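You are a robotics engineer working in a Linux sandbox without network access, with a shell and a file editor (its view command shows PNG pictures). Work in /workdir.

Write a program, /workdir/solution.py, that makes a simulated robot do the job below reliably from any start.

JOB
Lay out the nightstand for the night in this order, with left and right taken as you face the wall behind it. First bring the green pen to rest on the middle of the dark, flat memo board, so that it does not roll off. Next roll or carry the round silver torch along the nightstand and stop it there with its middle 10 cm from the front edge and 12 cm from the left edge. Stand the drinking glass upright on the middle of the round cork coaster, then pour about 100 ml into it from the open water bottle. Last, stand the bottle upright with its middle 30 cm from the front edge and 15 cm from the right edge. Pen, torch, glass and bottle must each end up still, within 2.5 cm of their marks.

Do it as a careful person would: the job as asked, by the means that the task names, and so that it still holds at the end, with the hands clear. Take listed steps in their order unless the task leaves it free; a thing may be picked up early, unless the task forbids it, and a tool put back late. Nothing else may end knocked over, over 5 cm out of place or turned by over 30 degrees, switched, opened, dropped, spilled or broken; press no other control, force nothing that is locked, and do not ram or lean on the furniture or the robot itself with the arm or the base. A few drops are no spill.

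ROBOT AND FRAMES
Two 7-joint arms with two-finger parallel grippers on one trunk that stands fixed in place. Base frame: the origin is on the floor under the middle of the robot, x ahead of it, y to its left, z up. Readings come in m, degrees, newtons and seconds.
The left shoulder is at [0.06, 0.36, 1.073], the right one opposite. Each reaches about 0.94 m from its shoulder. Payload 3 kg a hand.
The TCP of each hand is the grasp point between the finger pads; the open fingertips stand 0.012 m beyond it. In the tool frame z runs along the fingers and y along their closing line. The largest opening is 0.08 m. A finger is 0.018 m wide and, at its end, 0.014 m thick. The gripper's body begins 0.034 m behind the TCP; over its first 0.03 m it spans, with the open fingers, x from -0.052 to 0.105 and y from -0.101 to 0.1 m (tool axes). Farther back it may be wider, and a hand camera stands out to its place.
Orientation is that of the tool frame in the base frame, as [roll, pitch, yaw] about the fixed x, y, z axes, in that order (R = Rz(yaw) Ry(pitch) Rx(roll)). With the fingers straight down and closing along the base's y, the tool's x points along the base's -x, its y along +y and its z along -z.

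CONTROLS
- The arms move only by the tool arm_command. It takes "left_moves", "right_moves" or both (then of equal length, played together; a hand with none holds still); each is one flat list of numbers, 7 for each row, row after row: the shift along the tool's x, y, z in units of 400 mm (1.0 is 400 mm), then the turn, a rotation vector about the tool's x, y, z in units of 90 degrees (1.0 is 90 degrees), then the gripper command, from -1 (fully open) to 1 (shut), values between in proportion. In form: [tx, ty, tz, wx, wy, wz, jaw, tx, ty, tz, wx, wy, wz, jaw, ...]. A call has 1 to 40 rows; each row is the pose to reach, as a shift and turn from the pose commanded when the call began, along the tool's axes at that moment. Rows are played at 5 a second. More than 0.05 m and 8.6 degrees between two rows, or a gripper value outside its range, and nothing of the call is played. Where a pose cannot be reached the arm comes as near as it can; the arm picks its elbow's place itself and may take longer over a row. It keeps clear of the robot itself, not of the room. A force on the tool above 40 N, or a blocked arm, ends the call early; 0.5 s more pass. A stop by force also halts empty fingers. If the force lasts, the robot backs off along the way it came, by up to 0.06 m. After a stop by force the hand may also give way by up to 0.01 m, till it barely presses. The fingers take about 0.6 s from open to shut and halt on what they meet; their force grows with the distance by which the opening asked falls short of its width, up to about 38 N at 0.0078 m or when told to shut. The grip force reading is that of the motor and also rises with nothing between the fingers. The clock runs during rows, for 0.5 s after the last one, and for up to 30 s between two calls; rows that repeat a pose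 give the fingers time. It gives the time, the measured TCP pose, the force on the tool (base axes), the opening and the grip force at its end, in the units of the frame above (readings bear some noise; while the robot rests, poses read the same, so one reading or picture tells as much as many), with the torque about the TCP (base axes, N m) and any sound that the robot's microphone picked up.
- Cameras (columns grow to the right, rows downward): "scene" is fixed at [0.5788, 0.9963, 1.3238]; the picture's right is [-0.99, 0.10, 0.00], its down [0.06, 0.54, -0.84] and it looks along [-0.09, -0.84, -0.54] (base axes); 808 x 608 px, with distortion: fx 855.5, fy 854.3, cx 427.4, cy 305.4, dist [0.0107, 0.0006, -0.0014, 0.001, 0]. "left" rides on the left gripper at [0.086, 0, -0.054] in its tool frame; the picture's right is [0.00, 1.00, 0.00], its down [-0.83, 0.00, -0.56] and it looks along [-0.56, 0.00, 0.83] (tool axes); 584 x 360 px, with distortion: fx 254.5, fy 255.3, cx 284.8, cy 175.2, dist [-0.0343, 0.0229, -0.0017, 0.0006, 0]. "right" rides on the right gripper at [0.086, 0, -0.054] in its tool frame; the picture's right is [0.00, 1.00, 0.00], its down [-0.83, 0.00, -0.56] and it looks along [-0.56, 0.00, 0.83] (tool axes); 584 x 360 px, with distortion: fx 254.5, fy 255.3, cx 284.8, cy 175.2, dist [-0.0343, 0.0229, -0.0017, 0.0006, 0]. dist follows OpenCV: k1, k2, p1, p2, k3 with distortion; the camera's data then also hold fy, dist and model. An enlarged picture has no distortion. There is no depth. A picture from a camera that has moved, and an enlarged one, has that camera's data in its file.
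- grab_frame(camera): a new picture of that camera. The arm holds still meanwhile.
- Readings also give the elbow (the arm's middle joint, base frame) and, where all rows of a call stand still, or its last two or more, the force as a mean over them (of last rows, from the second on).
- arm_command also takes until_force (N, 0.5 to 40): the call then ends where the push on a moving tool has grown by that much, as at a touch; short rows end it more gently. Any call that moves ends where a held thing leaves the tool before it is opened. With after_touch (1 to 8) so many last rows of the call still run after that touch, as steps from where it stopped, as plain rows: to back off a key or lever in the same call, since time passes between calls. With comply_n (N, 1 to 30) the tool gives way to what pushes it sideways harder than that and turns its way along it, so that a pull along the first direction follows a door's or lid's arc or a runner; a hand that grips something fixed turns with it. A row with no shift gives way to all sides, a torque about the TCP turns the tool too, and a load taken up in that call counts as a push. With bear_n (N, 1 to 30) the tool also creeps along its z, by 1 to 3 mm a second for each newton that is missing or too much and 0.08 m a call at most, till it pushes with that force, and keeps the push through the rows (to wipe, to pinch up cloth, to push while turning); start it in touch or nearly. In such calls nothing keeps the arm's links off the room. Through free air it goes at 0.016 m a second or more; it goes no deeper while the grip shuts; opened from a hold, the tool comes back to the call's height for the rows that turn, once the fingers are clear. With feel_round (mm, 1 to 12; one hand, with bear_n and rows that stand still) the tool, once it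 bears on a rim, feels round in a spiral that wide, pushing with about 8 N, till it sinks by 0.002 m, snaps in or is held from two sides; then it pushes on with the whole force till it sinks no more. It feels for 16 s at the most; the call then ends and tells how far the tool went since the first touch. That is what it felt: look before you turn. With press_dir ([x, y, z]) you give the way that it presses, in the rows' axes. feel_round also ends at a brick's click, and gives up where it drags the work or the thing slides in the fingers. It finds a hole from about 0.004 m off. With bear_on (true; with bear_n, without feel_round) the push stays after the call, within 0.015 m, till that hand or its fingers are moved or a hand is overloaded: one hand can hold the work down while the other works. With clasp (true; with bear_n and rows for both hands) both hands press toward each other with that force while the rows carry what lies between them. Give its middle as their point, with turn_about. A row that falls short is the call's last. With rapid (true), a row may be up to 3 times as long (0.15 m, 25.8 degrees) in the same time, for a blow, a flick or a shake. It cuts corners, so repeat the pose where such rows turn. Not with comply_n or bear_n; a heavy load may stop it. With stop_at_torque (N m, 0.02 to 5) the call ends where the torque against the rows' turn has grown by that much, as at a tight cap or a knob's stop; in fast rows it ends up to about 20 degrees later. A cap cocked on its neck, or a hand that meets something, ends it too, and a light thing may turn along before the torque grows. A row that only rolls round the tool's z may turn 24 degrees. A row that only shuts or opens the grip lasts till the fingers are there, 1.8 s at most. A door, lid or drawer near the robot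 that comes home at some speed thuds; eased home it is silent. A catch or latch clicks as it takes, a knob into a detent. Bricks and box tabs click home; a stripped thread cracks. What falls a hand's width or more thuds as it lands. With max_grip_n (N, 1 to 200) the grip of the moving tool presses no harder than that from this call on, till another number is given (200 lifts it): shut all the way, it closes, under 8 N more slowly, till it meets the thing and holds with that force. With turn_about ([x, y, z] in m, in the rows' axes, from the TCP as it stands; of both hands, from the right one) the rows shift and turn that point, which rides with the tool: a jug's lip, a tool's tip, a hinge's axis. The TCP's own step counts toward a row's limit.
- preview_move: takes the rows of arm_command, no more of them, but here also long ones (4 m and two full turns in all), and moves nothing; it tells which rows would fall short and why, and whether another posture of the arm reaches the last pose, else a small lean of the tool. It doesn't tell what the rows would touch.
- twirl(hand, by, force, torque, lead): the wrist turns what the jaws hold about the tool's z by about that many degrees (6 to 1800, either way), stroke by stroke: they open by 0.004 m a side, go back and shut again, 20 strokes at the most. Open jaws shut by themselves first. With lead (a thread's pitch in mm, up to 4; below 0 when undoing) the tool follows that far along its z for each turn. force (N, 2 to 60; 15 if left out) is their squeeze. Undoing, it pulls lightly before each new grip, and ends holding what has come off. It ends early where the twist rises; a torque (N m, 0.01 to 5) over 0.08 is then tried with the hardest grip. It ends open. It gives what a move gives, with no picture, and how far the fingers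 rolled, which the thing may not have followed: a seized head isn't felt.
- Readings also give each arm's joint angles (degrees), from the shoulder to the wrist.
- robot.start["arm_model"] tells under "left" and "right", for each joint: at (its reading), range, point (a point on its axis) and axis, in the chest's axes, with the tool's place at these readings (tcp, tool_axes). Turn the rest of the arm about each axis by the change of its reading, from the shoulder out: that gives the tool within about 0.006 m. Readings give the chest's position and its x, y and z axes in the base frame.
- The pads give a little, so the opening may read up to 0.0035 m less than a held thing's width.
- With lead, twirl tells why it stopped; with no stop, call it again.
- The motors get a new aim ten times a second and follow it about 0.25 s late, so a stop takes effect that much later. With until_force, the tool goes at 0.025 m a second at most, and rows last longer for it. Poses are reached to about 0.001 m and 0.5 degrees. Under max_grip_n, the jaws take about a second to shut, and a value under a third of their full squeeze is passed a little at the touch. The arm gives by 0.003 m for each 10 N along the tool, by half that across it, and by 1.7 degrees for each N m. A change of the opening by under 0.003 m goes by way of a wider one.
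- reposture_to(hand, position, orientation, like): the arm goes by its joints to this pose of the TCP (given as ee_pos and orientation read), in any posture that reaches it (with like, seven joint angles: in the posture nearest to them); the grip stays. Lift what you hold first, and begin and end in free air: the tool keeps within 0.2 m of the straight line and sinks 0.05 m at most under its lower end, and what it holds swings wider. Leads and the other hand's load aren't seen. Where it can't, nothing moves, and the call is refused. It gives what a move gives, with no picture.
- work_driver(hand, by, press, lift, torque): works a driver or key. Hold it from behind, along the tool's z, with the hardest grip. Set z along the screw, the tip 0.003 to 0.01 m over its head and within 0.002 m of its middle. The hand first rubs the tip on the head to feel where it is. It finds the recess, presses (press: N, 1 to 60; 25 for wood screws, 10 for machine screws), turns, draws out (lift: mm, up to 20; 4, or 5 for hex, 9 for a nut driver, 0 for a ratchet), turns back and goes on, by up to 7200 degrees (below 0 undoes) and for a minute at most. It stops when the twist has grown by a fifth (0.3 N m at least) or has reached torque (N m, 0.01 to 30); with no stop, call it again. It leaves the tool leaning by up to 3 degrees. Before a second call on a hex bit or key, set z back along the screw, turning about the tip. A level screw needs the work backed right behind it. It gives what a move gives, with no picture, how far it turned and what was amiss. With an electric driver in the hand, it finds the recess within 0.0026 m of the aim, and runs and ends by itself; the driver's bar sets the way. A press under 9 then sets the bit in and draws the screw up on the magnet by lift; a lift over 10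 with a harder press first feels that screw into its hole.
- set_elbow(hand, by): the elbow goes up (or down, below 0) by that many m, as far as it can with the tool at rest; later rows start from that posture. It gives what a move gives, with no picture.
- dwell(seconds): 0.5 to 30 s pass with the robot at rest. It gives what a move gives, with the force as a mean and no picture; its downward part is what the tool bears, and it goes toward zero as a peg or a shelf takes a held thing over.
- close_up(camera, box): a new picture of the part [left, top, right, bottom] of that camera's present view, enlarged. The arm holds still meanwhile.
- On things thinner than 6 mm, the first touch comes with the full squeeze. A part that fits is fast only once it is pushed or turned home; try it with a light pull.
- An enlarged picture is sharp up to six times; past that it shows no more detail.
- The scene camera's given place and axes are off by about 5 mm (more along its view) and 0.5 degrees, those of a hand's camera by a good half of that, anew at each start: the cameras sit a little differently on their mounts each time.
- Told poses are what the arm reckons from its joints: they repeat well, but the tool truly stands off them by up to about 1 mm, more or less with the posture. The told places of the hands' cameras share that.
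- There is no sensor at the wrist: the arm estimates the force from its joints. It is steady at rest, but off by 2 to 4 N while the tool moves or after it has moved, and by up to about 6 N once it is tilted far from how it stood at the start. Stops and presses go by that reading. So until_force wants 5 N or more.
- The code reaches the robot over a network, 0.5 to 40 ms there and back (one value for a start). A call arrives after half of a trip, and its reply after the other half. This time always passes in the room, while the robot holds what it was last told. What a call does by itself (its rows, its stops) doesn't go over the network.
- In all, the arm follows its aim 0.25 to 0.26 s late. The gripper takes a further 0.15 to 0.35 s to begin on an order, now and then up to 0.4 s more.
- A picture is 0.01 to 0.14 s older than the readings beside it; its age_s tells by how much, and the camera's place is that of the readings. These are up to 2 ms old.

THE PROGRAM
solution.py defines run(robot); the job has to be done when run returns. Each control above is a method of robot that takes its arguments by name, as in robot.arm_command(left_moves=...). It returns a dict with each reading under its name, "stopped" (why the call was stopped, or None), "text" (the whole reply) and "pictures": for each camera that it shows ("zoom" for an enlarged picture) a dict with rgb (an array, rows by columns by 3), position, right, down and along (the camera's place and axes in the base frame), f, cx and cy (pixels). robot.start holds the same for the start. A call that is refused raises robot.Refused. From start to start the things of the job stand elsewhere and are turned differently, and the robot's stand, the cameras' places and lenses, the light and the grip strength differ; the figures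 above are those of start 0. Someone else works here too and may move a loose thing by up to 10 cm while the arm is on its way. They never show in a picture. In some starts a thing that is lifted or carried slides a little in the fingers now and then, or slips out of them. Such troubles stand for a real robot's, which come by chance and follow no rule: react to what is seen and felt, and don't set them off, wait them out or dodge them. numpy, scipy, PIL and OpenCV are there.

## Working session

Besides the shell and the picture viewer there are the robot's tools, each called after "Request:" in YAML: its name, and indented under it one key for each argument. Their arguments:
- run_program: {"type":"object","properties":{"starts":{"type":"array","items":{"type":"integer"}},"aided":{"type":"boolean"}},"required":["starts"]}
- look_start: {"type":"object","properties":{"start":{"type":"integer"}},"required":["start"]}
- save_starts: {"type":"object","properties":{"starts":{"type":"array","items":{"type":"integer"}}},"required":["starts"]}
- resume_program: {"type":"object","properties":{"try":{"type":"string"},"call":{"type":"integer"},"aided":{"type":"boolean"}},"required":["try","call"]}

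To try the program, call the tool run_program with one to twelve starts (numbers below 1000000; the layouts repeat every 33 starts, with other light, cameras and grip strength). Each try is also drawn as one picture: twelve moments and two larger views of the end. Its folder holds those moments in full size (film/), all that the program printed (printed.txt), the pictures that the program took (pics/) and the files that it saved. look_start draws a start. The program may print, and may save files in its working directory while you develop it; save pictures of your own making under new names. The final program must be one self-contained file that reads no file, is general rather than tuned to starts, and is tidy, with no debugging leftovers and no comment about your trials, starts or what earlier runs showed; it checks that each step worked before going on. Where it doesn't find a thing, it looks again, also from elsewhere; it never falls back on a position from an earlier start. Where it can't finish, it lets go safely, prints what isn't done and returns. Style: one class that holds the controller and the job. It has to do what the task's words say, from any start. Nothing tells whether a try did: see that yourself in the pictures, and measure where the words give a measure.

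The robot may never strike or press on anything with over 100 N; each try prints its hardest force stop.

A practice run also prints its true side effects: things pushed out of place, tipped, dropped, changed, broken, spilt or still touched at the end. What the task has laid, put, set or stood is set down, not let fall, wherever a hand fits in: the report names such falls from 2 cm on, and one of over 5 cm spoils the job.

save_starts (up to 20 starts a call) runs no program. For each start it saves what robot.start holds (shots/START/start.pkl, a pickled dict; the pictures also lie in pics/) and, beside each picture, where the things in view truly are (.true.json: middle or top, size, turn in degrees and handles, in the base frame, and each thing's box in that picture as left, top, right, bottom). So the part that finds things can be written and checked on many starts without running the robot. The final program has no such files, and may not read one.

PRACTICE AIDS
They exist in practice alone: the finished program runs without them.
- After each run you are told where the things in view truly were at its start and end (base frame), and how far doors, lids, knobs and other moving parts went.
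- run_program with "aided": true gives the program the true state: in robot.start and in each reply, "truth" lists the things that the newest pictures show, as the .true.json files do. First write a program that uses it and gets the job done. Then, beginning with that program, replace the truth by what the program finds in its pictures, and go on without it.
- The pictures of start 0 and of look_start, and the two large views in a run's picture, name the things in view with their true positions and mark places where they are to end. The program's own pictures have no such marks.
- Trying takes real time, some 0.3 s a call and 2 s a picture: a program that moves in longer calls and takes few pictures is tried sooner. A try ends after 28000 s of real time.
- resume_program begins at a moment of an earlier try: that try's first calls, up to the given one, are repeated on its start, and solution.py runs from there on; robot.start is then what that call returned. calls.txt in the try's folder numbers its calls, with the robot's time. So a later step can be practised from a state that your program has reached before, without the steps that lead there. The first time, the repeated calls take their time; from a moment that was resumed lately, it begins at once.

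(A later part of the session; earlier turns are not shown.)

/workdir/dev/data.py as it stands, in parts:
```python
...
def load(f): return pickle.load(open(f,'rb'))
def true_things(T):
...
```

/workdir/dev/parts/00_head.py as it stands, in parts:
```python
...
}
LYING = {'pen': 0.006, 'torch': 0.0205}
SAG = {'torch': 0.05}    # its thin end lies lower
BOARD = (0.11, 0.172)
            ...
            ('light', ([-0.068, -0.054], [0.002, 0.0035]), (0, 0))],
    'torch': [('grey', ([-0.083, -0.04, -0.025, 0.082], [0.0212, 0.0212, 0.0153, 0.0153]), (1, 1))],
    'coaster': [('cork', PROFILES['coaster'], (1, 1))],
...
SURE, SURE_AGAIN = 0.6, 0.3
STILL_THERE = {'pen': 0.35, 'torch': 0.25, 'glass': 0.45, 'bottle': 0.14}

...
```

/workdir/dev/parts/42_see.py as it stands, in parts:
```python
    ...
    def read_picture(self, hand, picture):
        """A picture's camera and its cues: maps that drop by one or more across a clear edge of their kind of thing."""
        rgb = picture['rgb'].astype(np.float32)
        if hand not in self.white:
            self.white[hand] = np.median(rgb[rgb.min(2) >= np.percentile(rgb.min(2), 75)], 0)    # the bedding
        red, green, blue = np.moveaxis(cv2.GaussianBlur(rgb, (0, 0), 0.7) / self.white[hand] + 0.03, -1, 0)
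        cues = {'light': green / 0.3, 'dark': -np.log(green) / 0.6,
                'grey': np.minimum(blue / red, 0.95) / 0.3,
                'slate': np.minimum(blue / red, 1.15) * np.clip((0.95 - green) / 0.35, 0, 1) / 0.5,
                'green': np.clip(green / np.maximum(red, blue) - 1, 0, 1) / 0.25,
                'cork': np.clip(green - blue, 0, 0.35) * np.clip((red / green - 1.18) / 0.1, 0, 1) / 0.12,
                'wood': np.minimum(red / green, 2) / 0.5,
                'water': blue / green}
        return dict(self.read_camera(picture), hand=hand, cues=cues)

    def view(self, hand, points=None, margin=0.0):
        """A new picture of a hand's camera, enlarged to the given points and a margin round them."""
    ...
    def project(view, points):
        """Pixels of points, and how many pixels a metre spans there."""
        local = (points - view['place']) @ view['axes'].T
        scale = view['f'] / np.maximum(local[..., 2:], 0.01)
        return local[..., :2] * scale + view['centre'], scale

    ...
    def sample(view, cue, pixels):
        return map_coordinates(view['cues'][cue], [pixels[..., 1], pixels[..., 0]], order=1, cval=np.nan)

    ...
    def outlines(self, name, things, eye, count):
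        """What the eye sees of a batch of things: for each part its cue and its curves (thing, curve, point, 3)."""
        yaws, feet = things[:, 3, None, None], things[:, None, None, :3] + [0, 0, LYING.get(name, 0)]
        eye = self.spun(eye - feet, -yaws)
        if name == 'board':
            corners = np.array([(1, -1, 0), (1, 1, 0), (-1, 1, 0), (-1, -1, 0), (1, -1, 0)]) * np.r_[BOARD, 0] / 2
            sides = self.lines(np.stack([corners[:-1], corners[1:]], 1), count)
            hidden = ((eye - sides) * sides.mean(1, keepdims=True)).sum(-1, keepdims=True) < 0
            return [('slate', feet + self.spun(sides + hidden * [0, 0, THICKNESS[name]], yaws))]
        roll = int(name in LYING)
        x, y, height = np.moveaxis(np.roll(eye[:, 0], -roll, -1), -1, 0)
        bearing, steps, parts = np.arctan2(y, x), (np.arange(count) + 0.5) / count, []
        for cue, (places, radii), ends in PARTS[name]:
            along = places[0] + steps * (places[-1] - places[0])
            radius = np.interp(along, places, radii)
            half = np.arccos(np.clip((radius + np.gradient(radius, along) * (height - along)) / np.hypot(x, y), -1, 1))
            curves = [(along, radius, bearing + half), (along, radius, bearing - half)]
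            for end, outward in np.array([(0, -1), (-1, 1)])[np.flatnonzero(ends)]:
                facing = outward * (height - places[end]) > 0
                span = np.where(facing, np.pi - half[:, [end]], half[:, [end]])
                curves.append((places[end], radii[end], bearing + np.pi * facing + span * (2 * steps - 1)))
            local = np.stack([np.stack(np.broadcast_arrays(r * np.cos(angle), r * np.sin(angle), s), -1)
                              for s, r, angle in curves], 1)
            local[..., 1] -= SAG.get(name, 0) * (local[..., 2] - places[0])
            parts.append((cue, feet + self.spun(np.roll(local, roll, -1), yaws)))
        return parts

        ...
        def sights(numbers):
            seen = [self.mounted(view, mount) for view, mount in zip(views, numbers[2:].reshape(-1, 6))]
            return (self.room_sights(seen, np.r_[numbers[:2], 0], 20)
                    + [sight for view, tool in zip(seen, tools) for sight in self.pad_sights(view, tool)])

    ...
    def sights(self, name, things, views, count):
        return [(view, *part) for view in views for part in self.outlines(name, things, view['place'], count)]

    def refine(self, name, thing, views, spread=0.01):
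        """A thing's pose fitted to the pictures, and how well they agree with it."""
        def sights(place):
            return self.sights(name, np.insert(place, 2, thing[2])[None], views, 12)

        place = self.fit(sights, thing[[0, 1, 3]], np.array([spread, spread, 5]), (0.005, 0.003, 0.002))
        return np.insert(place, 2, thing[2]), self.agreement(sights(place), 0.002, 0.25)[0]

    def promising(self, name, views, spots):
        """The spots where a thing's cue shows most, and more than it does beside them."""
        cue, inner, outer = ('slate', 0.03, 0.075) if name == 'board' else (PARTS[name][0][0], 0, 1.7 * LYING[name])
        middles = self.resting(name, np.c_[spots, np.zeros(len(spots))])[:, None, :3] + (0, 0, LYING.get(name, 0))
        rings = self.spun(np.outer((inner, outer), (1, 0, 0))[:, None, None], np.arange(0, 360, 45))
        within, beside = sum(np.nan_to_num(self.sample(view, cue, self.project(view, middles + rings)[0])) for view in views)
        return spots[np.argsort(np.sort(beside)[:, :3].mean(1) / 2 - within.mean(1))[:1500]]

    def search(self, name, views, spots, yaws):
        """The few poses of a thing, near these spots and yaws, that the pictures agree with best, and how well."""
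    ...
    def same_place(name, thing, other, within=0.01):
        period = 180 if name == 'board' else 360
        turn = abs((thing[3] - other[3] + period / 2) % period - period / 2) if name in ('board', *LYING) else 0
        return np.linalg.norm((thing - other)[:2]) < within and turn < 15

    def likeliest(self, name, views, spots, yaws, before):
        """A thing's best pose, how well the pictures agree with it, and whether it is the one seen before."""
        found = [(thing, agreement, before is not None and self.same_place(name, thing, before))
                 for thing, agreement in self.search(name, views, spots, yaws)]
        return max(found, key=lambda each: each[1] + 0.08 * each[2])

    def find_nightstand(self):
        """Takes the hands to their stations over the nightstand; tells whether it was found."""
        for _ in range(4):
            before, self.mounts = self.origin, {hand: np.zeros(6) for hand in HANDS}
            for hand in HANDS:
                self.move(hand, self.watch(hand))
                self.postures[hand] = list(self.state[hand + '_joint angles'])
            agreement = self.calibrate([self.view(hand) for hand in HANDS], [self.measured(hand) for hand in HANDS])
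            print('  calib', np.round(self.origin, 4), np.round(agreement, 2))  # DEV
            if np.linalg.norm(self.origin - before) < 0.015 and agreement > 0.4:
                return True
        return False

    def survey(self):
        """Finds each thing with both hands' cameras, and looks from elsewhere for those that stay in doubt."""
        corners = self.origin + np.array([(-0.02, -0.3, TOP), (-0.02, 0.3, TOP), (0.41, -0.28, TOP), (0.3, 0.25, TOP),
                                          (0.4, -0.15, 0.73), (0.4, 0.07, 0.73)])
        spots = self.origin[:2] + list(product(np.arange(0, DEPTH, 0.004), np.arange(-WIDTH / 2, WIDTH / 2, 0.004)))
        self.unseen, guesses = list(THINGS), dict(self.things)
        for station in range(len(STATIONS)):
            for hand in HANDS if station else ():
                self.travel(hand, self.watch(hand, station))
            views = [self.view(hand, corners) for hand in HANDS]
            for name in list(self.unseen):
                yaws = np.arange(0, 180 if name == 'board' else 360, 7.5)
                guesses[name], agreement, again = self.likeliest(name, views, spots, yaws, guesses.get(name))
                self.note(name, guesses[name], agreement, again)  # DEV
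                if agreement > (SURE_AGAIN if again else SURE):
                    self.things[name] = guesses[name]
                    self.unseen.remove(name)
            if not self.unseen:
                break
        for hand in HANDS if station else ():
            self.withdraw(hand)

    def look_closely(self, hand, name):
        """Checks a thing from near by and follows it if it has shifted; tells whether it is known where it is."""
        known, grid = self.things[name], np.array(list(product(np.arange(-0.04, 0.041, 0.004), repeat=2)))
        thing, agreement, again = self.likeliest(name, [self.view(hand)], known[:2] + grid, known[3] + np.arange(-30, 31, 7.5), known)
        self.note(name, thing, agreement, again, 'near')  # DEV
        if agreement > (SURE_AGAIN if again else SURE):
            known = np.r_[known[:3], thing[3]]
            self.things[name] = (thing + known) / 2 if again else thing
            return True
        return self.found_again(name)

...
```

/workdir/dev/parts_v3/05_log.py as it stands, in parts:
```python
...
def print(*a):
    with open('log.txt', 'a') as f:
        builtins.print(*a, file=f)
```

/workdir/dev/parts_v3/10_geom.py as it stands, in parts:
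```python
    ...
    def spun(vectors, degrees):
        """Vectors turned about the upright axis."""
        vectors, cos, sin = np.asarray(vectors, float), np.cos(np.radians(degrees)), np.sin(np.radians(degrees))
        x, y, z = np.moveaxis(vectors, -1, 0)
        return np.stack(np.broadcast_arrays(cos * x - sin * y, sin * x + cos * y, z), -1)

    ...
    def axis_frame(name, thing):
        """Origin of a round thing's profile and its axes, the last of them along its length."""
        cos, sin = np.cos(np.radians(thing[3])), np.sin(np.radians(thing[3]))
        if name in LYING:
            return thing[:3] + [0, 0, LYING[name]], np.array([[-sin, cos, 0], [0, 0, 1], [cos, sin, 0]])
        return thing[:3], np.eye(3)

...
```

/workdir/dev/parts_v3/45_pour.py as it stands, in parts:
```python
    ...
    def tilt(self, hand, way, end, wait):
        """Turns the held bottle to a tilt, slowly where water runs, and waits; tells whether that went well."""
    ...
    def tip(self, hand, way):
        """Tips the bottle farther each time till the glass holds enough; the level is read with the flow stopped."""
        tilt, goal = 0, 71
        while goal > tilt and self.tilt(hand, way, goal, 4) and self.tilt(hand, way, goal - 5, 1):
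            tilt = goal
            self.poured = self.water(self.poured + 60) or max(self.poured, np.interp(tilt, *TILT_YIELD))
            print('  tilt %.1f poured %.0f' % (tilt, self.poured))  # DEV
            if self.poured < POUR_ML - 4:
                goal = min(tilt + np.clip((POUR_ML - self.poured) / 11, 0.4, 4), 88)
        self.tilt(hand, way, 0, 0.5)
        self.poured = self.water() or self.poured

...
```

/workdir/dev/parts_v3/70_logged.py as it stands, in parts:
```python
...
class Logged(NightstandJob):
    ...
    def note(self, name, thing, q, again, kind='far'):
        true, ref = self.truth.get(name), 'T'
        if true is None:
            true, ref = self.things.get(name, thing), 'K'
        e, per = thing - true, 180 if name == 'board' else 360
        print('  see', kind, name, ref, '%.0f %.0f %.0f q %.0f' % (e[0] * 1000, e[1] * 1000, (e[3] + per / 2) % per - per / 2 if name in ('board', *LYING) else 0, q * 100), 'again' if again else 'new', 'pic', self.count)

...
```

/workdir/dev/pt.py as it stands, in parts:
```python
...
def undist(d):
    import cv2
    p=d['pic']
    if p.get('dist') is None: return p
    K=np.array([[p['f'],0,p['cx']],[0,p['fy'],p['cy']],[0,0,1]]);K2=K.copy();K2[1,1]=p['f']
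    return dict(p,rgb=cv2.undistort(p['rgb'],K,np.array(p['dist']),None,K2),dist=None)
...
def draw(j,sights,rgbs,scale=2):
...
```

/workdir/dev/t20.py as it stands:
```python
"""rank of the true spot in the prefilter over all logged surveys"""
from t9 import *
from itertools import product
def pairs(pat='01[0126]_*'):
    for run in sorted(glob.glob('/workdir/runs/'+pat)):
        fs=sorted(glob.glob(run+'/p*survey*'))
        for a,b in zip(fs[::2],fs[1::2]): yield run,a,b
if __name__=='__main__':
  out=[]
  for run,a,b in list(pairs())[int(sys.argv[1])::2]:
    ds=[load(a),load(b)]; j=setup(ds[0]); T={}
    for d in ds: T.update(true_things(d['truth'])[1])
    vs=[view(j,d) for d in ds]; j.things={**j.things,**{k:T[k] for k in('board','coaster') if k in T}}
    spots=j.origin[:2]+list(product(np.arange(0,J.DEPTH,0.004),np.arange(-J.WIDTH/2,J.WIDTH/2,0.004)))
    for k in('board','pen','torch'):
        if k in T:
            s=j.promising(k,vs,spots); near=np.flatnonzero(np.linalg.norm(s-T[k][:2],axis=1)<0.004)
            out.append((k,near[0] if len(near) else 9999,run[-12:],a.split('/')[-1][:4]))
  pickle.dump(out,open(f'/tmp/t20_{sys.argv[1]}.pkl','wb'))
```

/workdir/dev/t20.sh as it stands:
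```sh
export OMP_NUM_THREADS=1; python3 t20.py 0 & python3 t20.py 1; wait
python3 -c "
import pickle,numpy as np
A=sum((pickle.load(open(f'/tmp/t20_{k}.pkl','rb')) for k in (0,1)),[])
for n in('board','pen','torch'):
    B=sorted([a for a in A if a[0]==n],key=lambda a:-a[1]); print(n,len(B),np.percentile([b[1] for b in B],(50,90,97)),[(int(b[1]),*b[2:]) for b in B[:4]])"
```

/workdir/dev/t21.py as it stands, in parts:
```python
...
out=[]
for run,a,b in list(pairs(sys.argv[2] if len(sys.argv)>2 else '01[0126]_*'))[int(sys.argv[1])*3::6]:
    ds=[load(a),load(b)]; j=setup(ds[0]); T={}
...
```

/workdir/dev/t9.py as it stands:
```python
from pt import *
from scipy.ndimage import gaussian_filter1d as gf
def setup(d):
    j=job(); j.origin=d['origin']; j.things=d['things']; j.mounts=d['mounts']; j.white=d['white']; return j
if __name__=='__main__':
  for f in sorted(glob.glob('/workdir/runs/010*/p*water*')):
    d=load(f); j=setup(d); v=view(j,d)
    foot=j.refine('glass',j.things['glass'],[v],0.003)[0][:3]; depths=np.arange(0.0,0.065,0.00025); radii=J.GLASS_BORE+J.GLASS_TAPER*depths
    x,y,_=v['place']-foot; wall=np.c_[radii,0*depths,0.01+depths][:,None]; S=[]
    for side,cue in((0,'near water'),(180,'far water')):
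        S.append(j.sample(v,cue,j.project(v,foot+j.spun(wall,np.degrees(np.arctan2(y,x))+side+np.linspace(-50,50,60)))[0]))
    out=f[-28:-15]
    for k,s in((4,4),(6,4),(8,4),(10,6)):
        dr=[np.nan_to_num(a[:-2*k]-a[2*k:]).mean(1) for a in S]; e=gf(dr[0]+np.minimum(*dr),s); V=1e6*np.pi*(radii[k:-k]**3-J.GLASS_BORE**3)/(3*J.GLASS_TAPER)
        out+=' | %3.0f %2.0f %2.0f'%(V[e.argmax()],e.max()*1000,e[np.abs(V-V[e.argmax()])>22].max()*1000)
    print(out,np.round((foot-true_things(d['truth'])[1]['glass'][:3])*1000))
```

View /workdir/dev/m1.png

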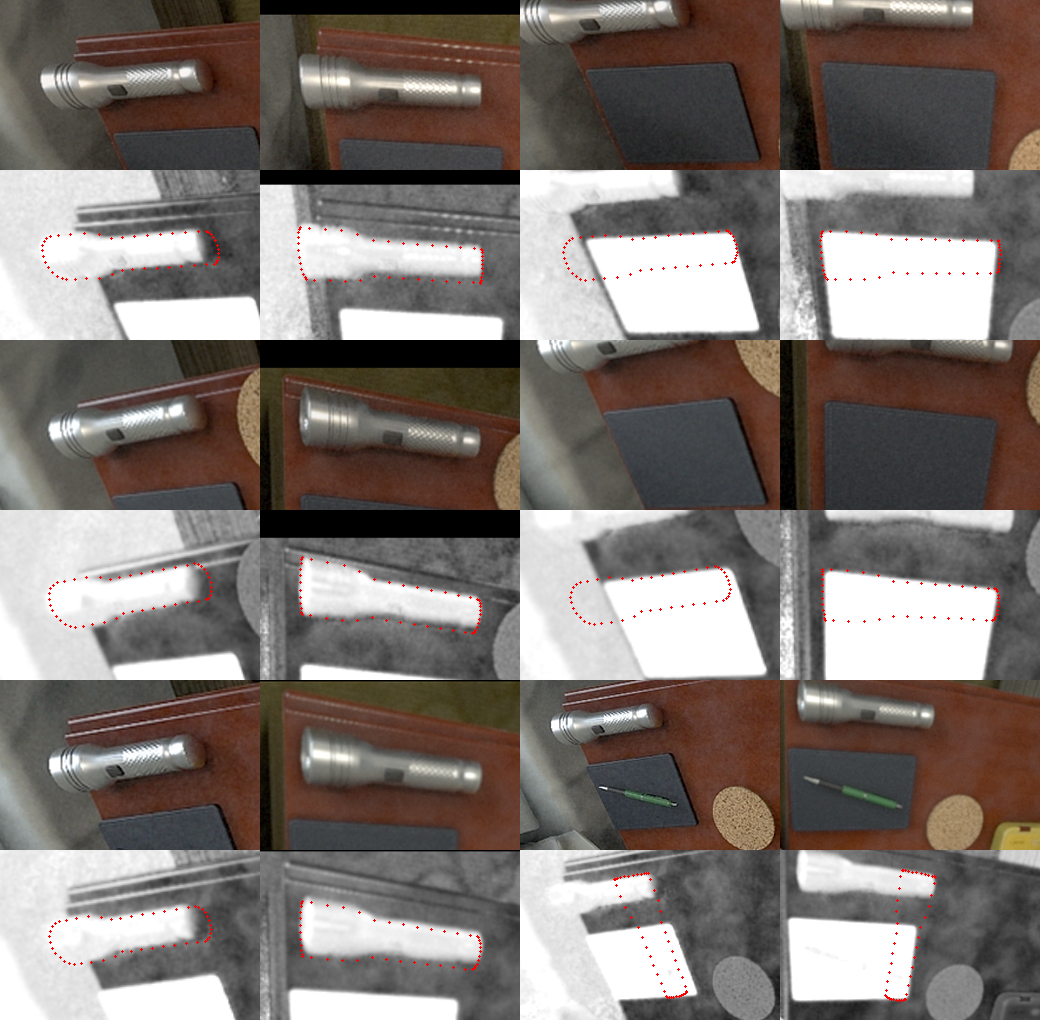

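```bash
cd /workdir/dev; cat > t23.py <<'E'
"""torch cue variants: true/false agreement and errors"""
from t20 import *
import cv2
def rgbn(j,d):
    return np.moveaxis(cv2.GaussianBlur(undist(d)['rgb'].astype(np.float32),(0,0),0.7)/j.white[d['camera']]+0.03,-1,0)
V={'grey':lambda r,g,b:np.minimum(b/r,0.95)/0.3,
   'a':lambda r,g,b:np.clip((b/r-0.5)/0.35,0,1)*np.clip(g/0.5,0,1)**2/0.6,
   'b':lambda r,g,b:np.clip((b/r-0.5)/0.35,0,1)*np.clip((g-0.2)/0.25,0,1)/0.6,
   'c':lambda r,g,b:np.log(np.minimum(b,0.55))/0.7,
   'd':lambda r,g,b:np.minimum(b/r,0.9)/0.5+np.log(np.minimum(g,0.6))/1.0,
   'e':lambda r,g,b:(0.92-np.abs(b/r-0.92))/0.3}
P=list(pairs())[int(sys.argv[1])::4]; out=[]
for run,a,b in P:
    ds=[load(a),load(b)]; j=setup(ds[0]); T={}
    for d in ds: T.update(true_things(d['truth'])[1])
    if 'torch' not in T: continue
    vs=[view(j,d) for d in ds]; C=[rgbn(j,d) for d in ds]; j.things={**j.things,**{k:T[k] for k in('board','coaster') if k in T}}
    spots=j.origin[:2]+list(product(np.arange(0,J.DEPTH,0.004),np.arange(-J.WIDTH/2,J.WIDTH/2,0.004)))
    far=spots[np.linalg.norm(spots-T['torch'][:2],axis=1)>0.05]; bad=max(j.search('torch',vs,far,np.arange(0,360,15)),key=lambda x:x[1])[0]; row=[]
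    for k,f in V.items():
        for v,c in zip(vs,C): v['cues']['grey']=f(*c)
        t,q=j.refine('torch',T['torch'],vs); row.append((q,j.refine('torch',bad,vs)[1],*j.spun((t-T['torch'])[:3],-T['torch'][3])[:2]*1000))
    out.append(('far',row))
for f in sorted(glob.glob('/workdir/runs/01[0126]_*/p*_torch_*'))[int(sys.argv[1])::2]:
    d=load(f); j=setup(d); T=true_things(d['truth'])[1]
    if 'torch' not in T or d['held']: continue
    v=view(j,d); c=rgbn(j,d); row=[]
    for k,fn in V.items():
        v['cues']['grey']=fn(*c); t,q=j.refine('torch',T['torch'],[v],0.01 if 'near' in f else 0.003)
        off=T['torch']+np.r_[j.spun([0,0.02,0],T['torch'][3]),0]
        row.append((q,j.refine('torch',off,[v],0.003)[1],*j.spun((t-T['torch'])[:3],-T['torch'][3])[:2]*1000))
    out.append((d['tag'][:4],row))
pickle.dump((list(V),out),open(f'/tmp/t23_{sys.argv[1]}.pkl','wb'))
E
cat > t23.sh <<'E'
export OMP_NUM_THREADS=1; python3 t23.py 0 & python3 t23.py 1; wait
python3 -c "
import pickle,numpy as np
np.set_printoptions(precision=2,suppress=True,linewidth=150)
L=[pickle.load(open(f'/tmp/t23_{k}.pkl','rb')) for k in (0,1)]; A=L[0][1]+L[1][1]
for kind in('far','near','stil'):
    B=np.array([r for k,r in A if k==kind]); print(kind,len(B))
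    for i,n in enumerate(L[0][0]): b=B[:,i]; print('  %4s true'%n,np.percentile(b[:,0],(0,5,50)),'false',np.percentile(b[:,1],(50,100)),'err',b[:,2:].mean(0),b[:,2:].std(0),np.abs(b[:,2:]).max(0))"
E
time timeout 500 bash t23.sh
```

```text
far 88
  grey true [0.46 0.56 0.78] false [0.47 0.53] err [0.34 1.87] [0.82 1.26] [2.53 3.99]
     a true [0.43 0.48 0.54] false [0.23 0.41] err [0.83 1.11] [1.08 1.22] [3.51 3.66]
     b true [0.46 0.48 0.56] false [0.25 0.42] err [0.82 1.24] [1.05 1.28] [3.53 3.73]
     c true [0.54 0.56 0.79] false [0.36 0.5 ] err [0.01 1.96] [0.8  1.45] [2.4  4.54]
     d true [0.56 0.58 0.81] false [0.41 0.5 ] err [0.18 1.84] [0.8  1.37] [2.46 4.17]
     e true [0.51 0.54 0.78] false [0.42 0.48] err [0.31 1.89] [0.81 1.27] [2.52 4.14]
near 33
  grey true [0.15 0.41 0.74] false [0.1 0.4] err [-1.43  0.3 ] [2.11 1.1 ] [7.12 2.45]
     a true [0.28 0.39 0.57] false [0.06 0.36] err [-2.41  0.24] [2.42 1.27] [9.57 2.84]
     b true [0.29 0.41 0.58] false [0.05 0.36] err [-2.55  0.19] [2.56 1.42] [9.44 3.32]
     c true [0.39 0.4  0.86] false [0.09 0.4 ] err [-1.53  0.43] [2.18 1.14] [6.12 2.43]
     d true [0.45 0.46 0.89] false [0.08 0.38] err [-1.61  0.4 ] [2.19 1.1 ] [6.62 2.35]
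     e true [0.11 0.39 0.76] false [0.07 0.41] err [-1.45  0.32] [2.08 1.1 ] [6.77 2.45]
stil 83
  grey true [-0.05  0.16  0.65] false [0.04 0.4 ] err [-0.41  0.32] [2.45 1.09] [6.29 2.85]
     a true [0.23 0.25 0.53] false [0.04 0.4 ] err [-0.78  0.34] [2.62 1.06] [10.65  2.43]
     b true [0.23 0.25 0.55] false [0.03 0.41] err [-0.84  0.34] [2.84 1.12] [12.75  2.71]
     c true [0.12 0.27 0.71] false [0.08 0.41] err [-0.72  0.27] [3.02 1.21] [6.64 2.73]
     d true [0.12 0.25 0.76] false [0.06 0.38] err [-0.69  0.29] [2.85 1.15] [6.67 2.53]
     e true [-0.06  0.11  0.61] false [0.02 0.4 ] err [-0.41  0.32] [2.48 1.09] [6.44 2.83]
real	1m36.507s
user	3m6.013s
sys	0m2.242s
```

```bash
cd /workdir/dev; python3 - <<'E'
s=open('t23.py').read()
a=s.index("V={"); b=s.index("P=list")
s=s[:a]+"""V={'d':lambda r,g,b:np.minimum(b/r,0.9)/0.5+np.log(np.minimum(g,0.6))/1.0,
   'f':lambda r,g,b:-np.abs(b/r-0.92)/0.5+np.log(np.minimum(g,0.6))/1.0,
   'g':lambda r,g,b:-np.abs(b/r-0.9)/0.4+np.log(np.minimum(g,0.5))/1.2,
   'h':lambda r,g,b:-np.abs(np.log(b/r/0.88))/0.7+np.log(np.minimum(g,0.5))/1.5}
"""+s[b:]
s=s.replace("; bad=max(j.search('torch',vs,far,np.arange(0,360,15)),key=lambda x:x[1])[0]; row=[]","; row=[]")
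s=s.replace("row.append((q,j.refine('torch',bad,vs)[1],","row.append((q,max(x[1] for x in j.search('torch',vs,far,np.arange(0,360,15))),").replace("[int(sys.argv[1])::4]","[int(sys.argv[1])*3::6]").replace("axis=1)>0.05]","axis=1)>0.06]")
open('t23.py','w').write(s)
E
time timeout 560 bash t23.sh
```

```text
far 59
     d true [0.52 0.57 0.83] false [0.4  0.51] err [0.23 1.82] [0.83 1.34] [2.46 4.14]
     f true [0.5  0.56 0.83] false [0.38 0.5 ] err [0.22 1.82] [0.83 1.34] [2.46 4.14]
     g true [0.47 0.56 0.83] false [0.39 0.49] err [0.19 1.85] [0.83 1.35] [2.48 4.31]
     h true [0.45 0.55 0.83] false [0.43 0.49] err [0.03 1.95] [0.82 1.39] [2.43 4.58]
near 33
     d true [0.45 0.46 0.89] false [0.08 0.38] err [-1.61  0.4 ] [2.19 1.1 ] [6.62 2.35]
     f true [0.44 0.45 0.89] false [0.07 0.38] err [-1.61  0.4 ] [2.18 1.1 ] [6.55 2.35]
     g true [0.38 0.46 0.88] false [0.06 0.38] err [-1.69  0.4 ] [2.26 1.1 ] [6.94 2.36]
     h true [0.33 0.44 0.86] false [0.06 0.39] err [-1.59  0.44] [2.34 1.12] [6.56 2.44]
stil 83
     d true [0.12 0.25 0.76] false [0.06 0.38] err [-0.69  0.29] [2.85 1.15] [6.67 2.53]
     f true [0.12 0.25 0.75] false [0.05 0.37] err [-0.69  0.29] [2.85 1.15] [6.71 2.53]
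     g true [0.08 0.18 0.72] false [0.03 0.37] err [-0.64  0.3 ] [2.9  1.15] [6.66 2.45]
     h true [0.04 0.18 0.69] false [0.06 0.38] err [-0.61  0.33] [3.08 1.21] [6.89 2.53]
real	2m25.940s
user	4m28.193s
sys	0m1.706s
```

```bash
cd /workdir/dev; python3 - <<'E'
def sub(p,a,b):
    s=open(p).read(); assert s.count(a)==1,(p,a,s.count(a)); open(p,'w').write(s.replace(a,b))
H='parts/00_head.py'; S='parts/42_see.py'; G='parts/10_geom.py'
sub(H,"LYING = {'pen': 0.006, 'torch': 0.0205}\nSAG = {'torch': 0.05}    # its thin end lies lower","LYING = {'pen': 0.006, 'torch': 0.0193}\nSAG = {'pen': 0, 'torch': 0.048}    # the slope toward the thin end")
sub(H,"'torch': [('grey',","'torch': [('silver',")
sub(H,"'torch': 0.25, 'glass'","'torch': 0.2, 'glass'")
sub(S,"SAG.get(name, 0) * (local[..., 2] - places[0])","SAG.get(name, 0) * local[..., 2]")
sub(S,"                'slate':","                'silver': np.minimum(blue / red, 0.9) / 0.5 + np.log(np.minimum(green, 0.6)),\n                'slate':")
sub(G,"np.array([[-sin, cos, 0], [0, 0, 1], [cos, sin, 0]])","np.array([[-sin, cos, 0], [0, 0, 1], [cos, sin, -SAG[name]]])")
sub(S,"""        found = [(thing, agreement, before is not None and self.same_place(name, thing, before))
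                 for thing, agreement in self.search(name, views, spots, yaws)]
""","""        found = self.search(name, views, spots, yaws) + ([] if before is None else [self.refine(name, before, views)])
        found = [(thing, agreement, before is not None and self.same_place(name, thing, before)) for thing, agreement in found]
""")
sub(S,"within, beside = sum(np.nan_to_num(self.sample(view, cue, self.project(view, middles + rings)[0])) for view in views)",
 "within, beside = sum(np.nan_to_num(self.sample(view, cue, self.project(view, middles + rings)[0])) for view in views)")
s=open('t23.py').read()
a=s.index("V={"); b=s.index("P=list")
s=s[:a]+"V={'d':lambda r,g,b:np.minimum(b/r,0.9)/0.5+np.log(np.minimum(g,0.6))/1.0}\n"+s[b:].replace("['grey']","['silver']")
open('t23.py','w').write(s)
E
bash t23.sh; bash t20.sh
```

```text
far 59
     d true [0.49 0.59 0.87] false [0.38 0.48] err [-0.4   2.13] [0.8  1.26] [2.27 4.25]
near 33
     d true [0.34 0.42 0.82] false [0.11 0.38] err [-2.59  0.57] [2.39 1.26] [5.96 2.57]
stil 83
     d true [0.15 0.35 0.75] false [0.08 0.39] err [-2.72  0.67] [2.49 1.22] [7.52 3.4 ]
board 176 [182.   283.5  370.25] [(418, '012_start153', 'p031'), (406, '012_start153', 'p012'), (402, '012_start153', 'p005'), (396, '012_start153', 'p018')]
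pen 176 [7.00000e+00 1.80000e+01 7.50925e+03] [(9999, '011_start117', 'p019'), (9999, '012_start150', 'p016'), (9999, '011_start117', 'p017'), (9999, '011_start117', 'p021')]
torch 176 [108.5 296.5 516.5] [(707, '016_start183', 'p033'), (655, '016_start183', 'p066'), (616, '016_start183', 'p019'), (562, '016_start183', 'p052')]
```

```bash
cd /workdir/dev; sed -i "s/\[-0.083, -0.04, -0.025, 0.082\], \[0.0212/[-0.083, -0.04, -0.025, 0.079], [0.0212/" parts/00_head.py; bash t23.sh; python3 lg.py 016_start170 016_start180 | cut -c1-700
```

```text
far 59
     d true [0.59 0.63 0.93] false [0.42 0.49] err [0.78 2.16] [0.78 1.32] [3.19 4.49]
near 33
     d true [0.45 0.46 0.86] false [0.12 0.38] err [-0.76  0.67] [1.91 1.12] [3.92 2.74]
stil 83
     d true [0.3  0.44 0.78] false [0.11 0.37] err [-1.13  0.66] [2.   1.14] [4.84 3.24]
## 016_start170
 cal0.64 cal0.65 {origin [-1.3, 0.8]}
t=6 pen L2 N(pen 2,2,0 q98) L1 {MOVED torch [0.016, 0.076, 0.0, 3.0] tilt 0} s98 {MOVED torch [-0.003, 0.002, 0.0, -3.0] tilt 2} s82 s67 g8.8 c4 ih[-1,-1,9] N(boa 1,4,0 q18 #11) c5 T e2/8.8
t=42 pen R3 N(pen 1,5,0 q84 #14) R2 s83 s78(1,9,-0 #16) s71 g8.8 c4 ih[-26,1,15] N(boa 0,-1,0 q57) T e2/8.8
t=72 torch L2 N(tor 0,3,0 q51) L1 s48 s47 s49 g29.2 c6 T e2/29.2
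t=105 glass L2 N(gla 0,2,0 q85) L0 s84 s77 s74 g4.8 c9 ih[9,35,39] N(coa 0,1,0 q77) T e2/4.8 RP
t=139 pour Rneck/bottle-aside8 N(bot -1,1,0 q92) Rneck/bottle-aside7 s92 s88 s66 g32.0 c11 T T e12/24.0
t=175 pour Rbody4 N(bot 0,-1,0 q98) Rbody2 s98 s32 s23 g55.6 c13 P[174,58]g10e22v20 ih[-19,0,16] N(gla -1,5,0 q58 #44) w18/54/11@71.0 w38/53/8@75.0 w78/46/10@79.0 w98/47/9@81.0 w91/69/8 c12 T T e14/54.8
t=266 END {Done; the glass holds about 91 ml.} {END t 266 cpu 46}
## 016_start180
 cal0.61 cal0.59 {origin [-2.6, -0.3]} [pen -2,1,0 q29* #6] [pen -2,1,0 q31 #8]
t=22 pen R4 N(pen 1,1,0 q85) R2 s86 s82 s79(1,6,1 #12) g8.8 c4 ih[2,1,10] N(boa -1,-33,1 q51* #13) c4 T e1/8.8 [pen 2,0,-4 q28 #15] [bot 0,5,0 q84 #15] [pen -1,1,-1 q29 #17] [pen 2,1,-1 q46 #19]
t=72 pen R4 N(pen 2,0,0 q87) R2 s85 s82 s85(1,7,1 #23) g9.0 c4 ih[-14,1,9] N(boa -1,0,0 q67) T e2/9.0 RP [pen -1,0,0 q31 #26] [bot 0,5,0 q85 #26]
t=102 torch L2 N(tor 2,-6,0 q66* #27) L1 s66 s48(3,-6,0 #29) s53(3,-9,0 #30) g29.3 c6 T e2/29.3 [pen -1,0,0 q32 #32]
t=133 glass R1 N(gla 0,2,0 q98) R0 s98 s90 s87 g5.0 c9 ih[0,35,39] N(coa 0,0,0 q77) T e2/5.0 [coa 3,3,0 q41 #39] [pen -2,0,1 q31 #39] [bot 0,5,0 q83 #39] [gla 1,6,0 q69 #39]
t=166 pour Rbody4 N(bot 1,-1,0 q97) Rbody2 s97 s29 s27 g55.8 c14 P[174,58]g10e23v20 ih[-8,0,8] N(gla 3,5,0 q51 #44) w22/48/6@71.0 w44/56/3@75.0 w78/43/12@79.0 w101/43/5@81.0 w93/60/9 c12 T e1/55.5 RP [coa 1,4,0 q41 #51] [pen 0,0,0 q31 #51] [gla 1,6,0 q73 #51]
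t=262 END {Done; the glass holds about 93 ml.} {END t 262 cpu 52}
```

```bash
cd /workdir/dev; cat > t24.py <<'E'
from t16 import *
ims=[]
for run,n in(('016_start170',11),('016_start180',13)):
    d=load(glob.glob(f'/workdir/runs/{run}/p{n:03d}_*')[0]); j=setup(d); v=view(j,d); T=true_things(d['truth'])[1]['board']
    im=draw(j,j.sights('board',T[None],[v],12),{v['hand']:d['pic']['rgb']},1)[0]; cu=np.dstack([np.clip(v['cues']['slate']/2.3*255,0,255).astype(np.uint8)]*3)
    ims.append(cv2.resize(np.hstack([im,cu]),(1100,340)))
cv2.imwrite('m1.png',np.vstack(ims)[...,::-1])
E
python3 t24.py;  grep -h "see near \(board\|coaster\)" /workdir/runs/01[0126]_*/log.txt | awk '{print $3,$9}' | sort -k1,1 -k2,2n | awk '{printf "%s ", $1==p?$2:"\n"$0; p=$1}'
```

```text
board 18 27 31 36 41 41 45 46 47 49 51 51 53 54 54 57 60 62 63 64 65 67 72 80 81 82 
coaster 56 63 63 67 71 71 71 73 73 75 75 75 76 77 77 77 77 78 78 80 80 80 
```

View /workdir/dev/m1.png

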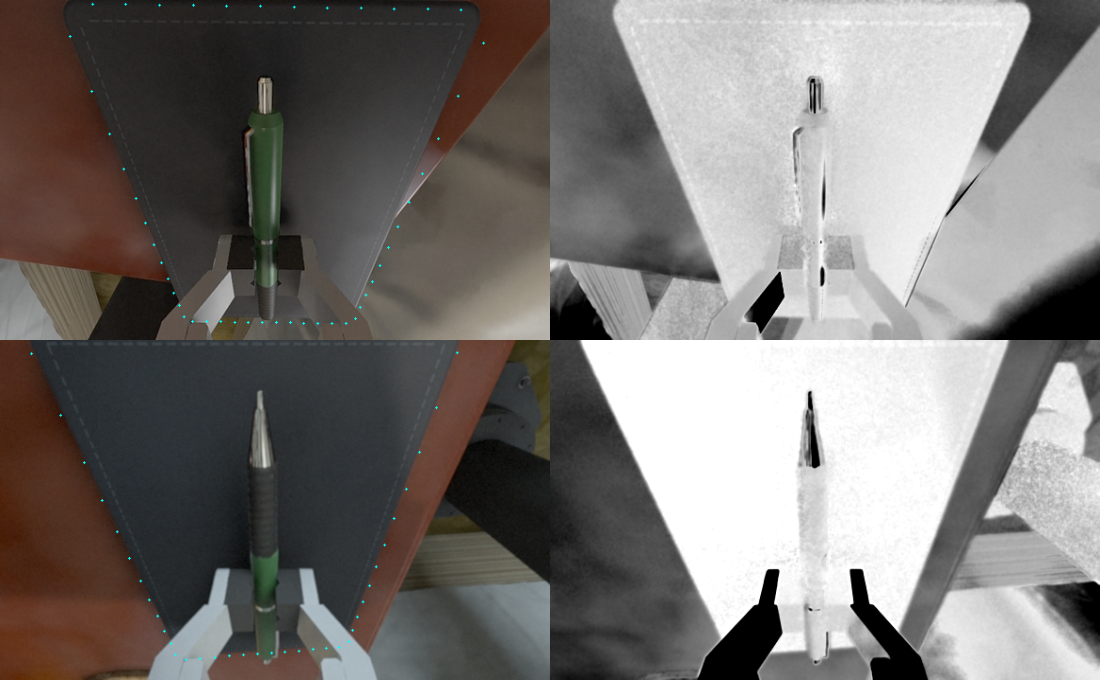

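```bash
cd /workdir/dev; cat > t25.py <<'E'
"""near/still looks: agreement at the true place and at shifted ones, by reach"""
from t9 import *
out=[]; rng=np.random.default_rng(0)
for f in sorted(glob.glob('/workdir/runs/01[0126]_*/p*_near_*')+glob.glob('/workdir/runs/01[0126]_*/p*_still_*'))[int(sys.argv[1])::2]:
    d=load(f); j=setup(d); T=true_things(d['truth'])[1]; kind,k=d['tag'].split('_')
    if k not in T or np.linalg.norm((T[k]-j.things[k])[:2])>0.012: continue
    v=view(j,d); sp=0.01 if kind=='near' else 0.003; T=T[k]; a=rng.uniform(0,360)
    ts=[j.refine(k,t,[v],sp)[0] for t in(T,T+np.r_[j.spun([0.03,0,0],a),0])]
    out.append((d['tag'],[[j.agreement(j.sights(k,t[None],[v],12),r,0.25)[0] for t in ts] for r in(0.002,0.003,0.004)]))
pickle.dump(out,open(f'/tmp/t25_{sys.argv[1]}.pkl','wb'))
E
export OMP_NUM_THREADS=1; python3 t25.py 0 & python3 t25.py 1; wait
python3 -c "
import pickle,numpy as np
np.set_printoptions(precision=2,suppress=True,linewidth=150)
A=sum((pickle.load(open(f'/tmp/t25_{k}.pkl','rb')) for k in (0,1)),[])
for kind in sorted({a[0] for a in A}):
    B=np.array([r for k,r in A if k==kind]); print('%13s %3d'%(kind,len(B)),*[f'| {np.percentile(B[:,i,0],(0,10))} {np.percentile(B[:,i,1],(50,90))}' for i in range(3)])"
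```

```text
   near_board  26 | [0.27 0.41] [0.05 0.4 ] | [0.35 0.49] [0.05 0.49] | [0.4  0.48] [0.06 0.48]
  near_bottle  39 | [0.87 0.92] [0.07 0.18] | [0.84 0.9 ] [0.07 0.22] | [0.64 0.71] [0.05 0.22]
 near_coaster  22 | [0.56 0.71] [0.   0.08] | [0.59 0.72] [-0.   0.1] | [0.59 0.72] [-0.01  0.12]
   near_glass  50 | [0.32 0.5 ] [0.05 0.31] | [0.37 0.52] [0.05 0.33] | [0.4  0.52] [0.06 0.36]
     near_pen  41 | [0.61 0.85] [0.   0.33] | [0.67 0.91] [0.   0.41] | [0.59 0.87] [-0.01  0.41]
   near_torch  29 | [0.53 0.65] [-0.01  0.33] | [0.62 0.71] [-0.03  0.36] | [0.64 0.73] [-0.05  0.46]
 still_bottle  99 | [0.15 0.28] [0.05 0.26] | [0.17 0.26] [0.03 0.27] | [0.08 0.19] [-0.01  0.26]
  still_glass  57 | [0.74 0.82] [0.06 0.33] | [0.76 0.83] [0.08 0.37] | [0.73 0.83] [0.1 0.4]
    still_pen  98 | [0.47 0.71] [0.01 0.23] | [0.47 0.69] [0.02 0.27] | [0.46 0.68] [0.01 0.29]
  still_torch  73 | [0.3  0.52] [-0.04  0.37] | [0.33 0.61] [-0.05  0.4 ] | [0.37 0.64] [-0.07  0.41]
```

```bash
cd /workdir/dev; python3 - <<'E'
def sub(p,a,b):
    s=open(p).read(); assert s.count(a)==1,(p,a,s.count(a)); open(p,'w').write(s.replace(a,b))
H='parts/00_head.py'; S='parts/42_see.py'; P='parts/45_pour.py'
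sub(S,"self.agreement(sights(place), 0.002, 0.25)[0]","self.agreement(sights(place), 0.0025, 0.25)[0]")
s=open(S).read()
a=s.index("    def likeliest("); b=s.index("    def find_nightstand")
s=s[:a]+'''    def likeliest(self, name, views, spots, yaws, before):
        """A thing's best pose, whether the pictures bear it out, and whether it is the one seen before."""
        found = self.search(name, views, spots, yaws) + ([] if before is None else [self.refine(name, before, views)])
        ranked = []
        for thing, agreement in found:
            again = before is not None and self.same_place(name, thing, before)
            ranked.append((agreement > (SURE_AGAIN if again else SURE), agreement + 0.08 * again, again, thing))
        sure, agreement, again, thing = max(ranked, key=lambda each: each[:2])
        self.note(name, thing, agreement - 0.08 * again, again, 'far' if len(views) > 1 else 'near')  # DEV
        return thing, sure, again

'''+s[b:]
open(S,'w').write(s)
sub(S,"""                guesses[name], agreement, again = self.likeliest(name, views, spots, yaws, guesses.get(name))
                self.note(name, guesses[name], agreement, again)  # DEV
                if agreement > (SURE_AGAIN if again else SURE):
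""","""                guesses[name], sure, _ = self.likeliest(name, views, spots, yaws, guesses.get(name))
                if sure:
""")
sub(S,"""        thing, agreement, again = self.likeliest(name, [self.view(hand)], known[:2] + grid, known[3] + np.arange(-30, 31, 7.5), known)
        self.note(name, thing, agreement, again, 'near')  # DEV
        if agreement > (SURE_AGAIN if again else SURE):
""","""        thing, sure, again = self.likeliest(name, [self.view(hand)], known[:2] + grid, known[3] + np.arange(-30, 31, 7.5), known)
        if sure:
""")
sub(P,"self.tilt(hand, way, goal - 5, 1)","self.tilt(hand, way, goal - 6, 3)")
E
cat parts/40_see.py; python3 lg.py 016 | grep -o " w[0-9].*" | cut -c1-150
```

```text
    # ---------------------------------------------------------------- seeing

    def find_nightstand(self):
        self.survey()
        for hand in HANDS:
            self.move(hand, self.watch(hand))
            self.postures[hand] = list(self.state[hand + '_joint angles'])
        return True

    def survey(self):
        self.origin, self.things = self.robot.world()
        self.unseen = []

    def look_closely(self, hand, name):
        things = self.robot.world()[1]
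        self.things.update({k: v for k, v in things.items() if not self.held or k != self.held[0]})
        return True

    def still_there(self, *a):
        return True

    def same_place(self, *a):
        return True

 w23/48/7@71.0 w38/46/9@75.0 w79/53/8@79.0 w101/49/9@80.9 w94/57/5 c13 T e1/55.5 RP [pen 2,0,-1 q41 #51]
 w26/41/6@71.0 w45/44/7@75.0 w75/41/7@79.0 w109/38/5@81.3 w104/55/5 c12 T e2/55.0 [coa 0,1,0 q50 #38] [pen 0,0,-1 q49 #38]
 w29/52/7@71.0 w46/53/10@75.0 w84/58/6@79.0 w91/56/2@80.4 w99/51/4@81.3 w98/56/4 c12 T e2/54.0 [coa 0,1,0 q52 #63]
 w18/54/11@71.0 w38/53/8@75.0 w78/46/10@79.0 w98/47/9@81.0 w91/69/8 c12 T T e14/54.8
 w22/44/14@71.0 w42/54/9@75.0 w81/46/12@79.0 w100/41/6@80.8 w93/65/4 c12 T e2/55.7 [pen 2,1,-1 q54 #38]
 w25/42/12@71.0 w40/44/13@75.0 w76/40/12@79.0 w103/39/9@81.2 w96/67/5 c12 T e1/54.9 [pen -1,-1,-1 q38 #50]
 w22/48/6@71.0 w44/56/3@75.0 w78/43/12@79.0 w101/43/5@81.0 w93/60/9 c12 T e1/55.5 RP [coa 1,4,0 q41 #51] [pen 0,0,0 q31 #51] [gla 1,6,0 q73 #51]
```

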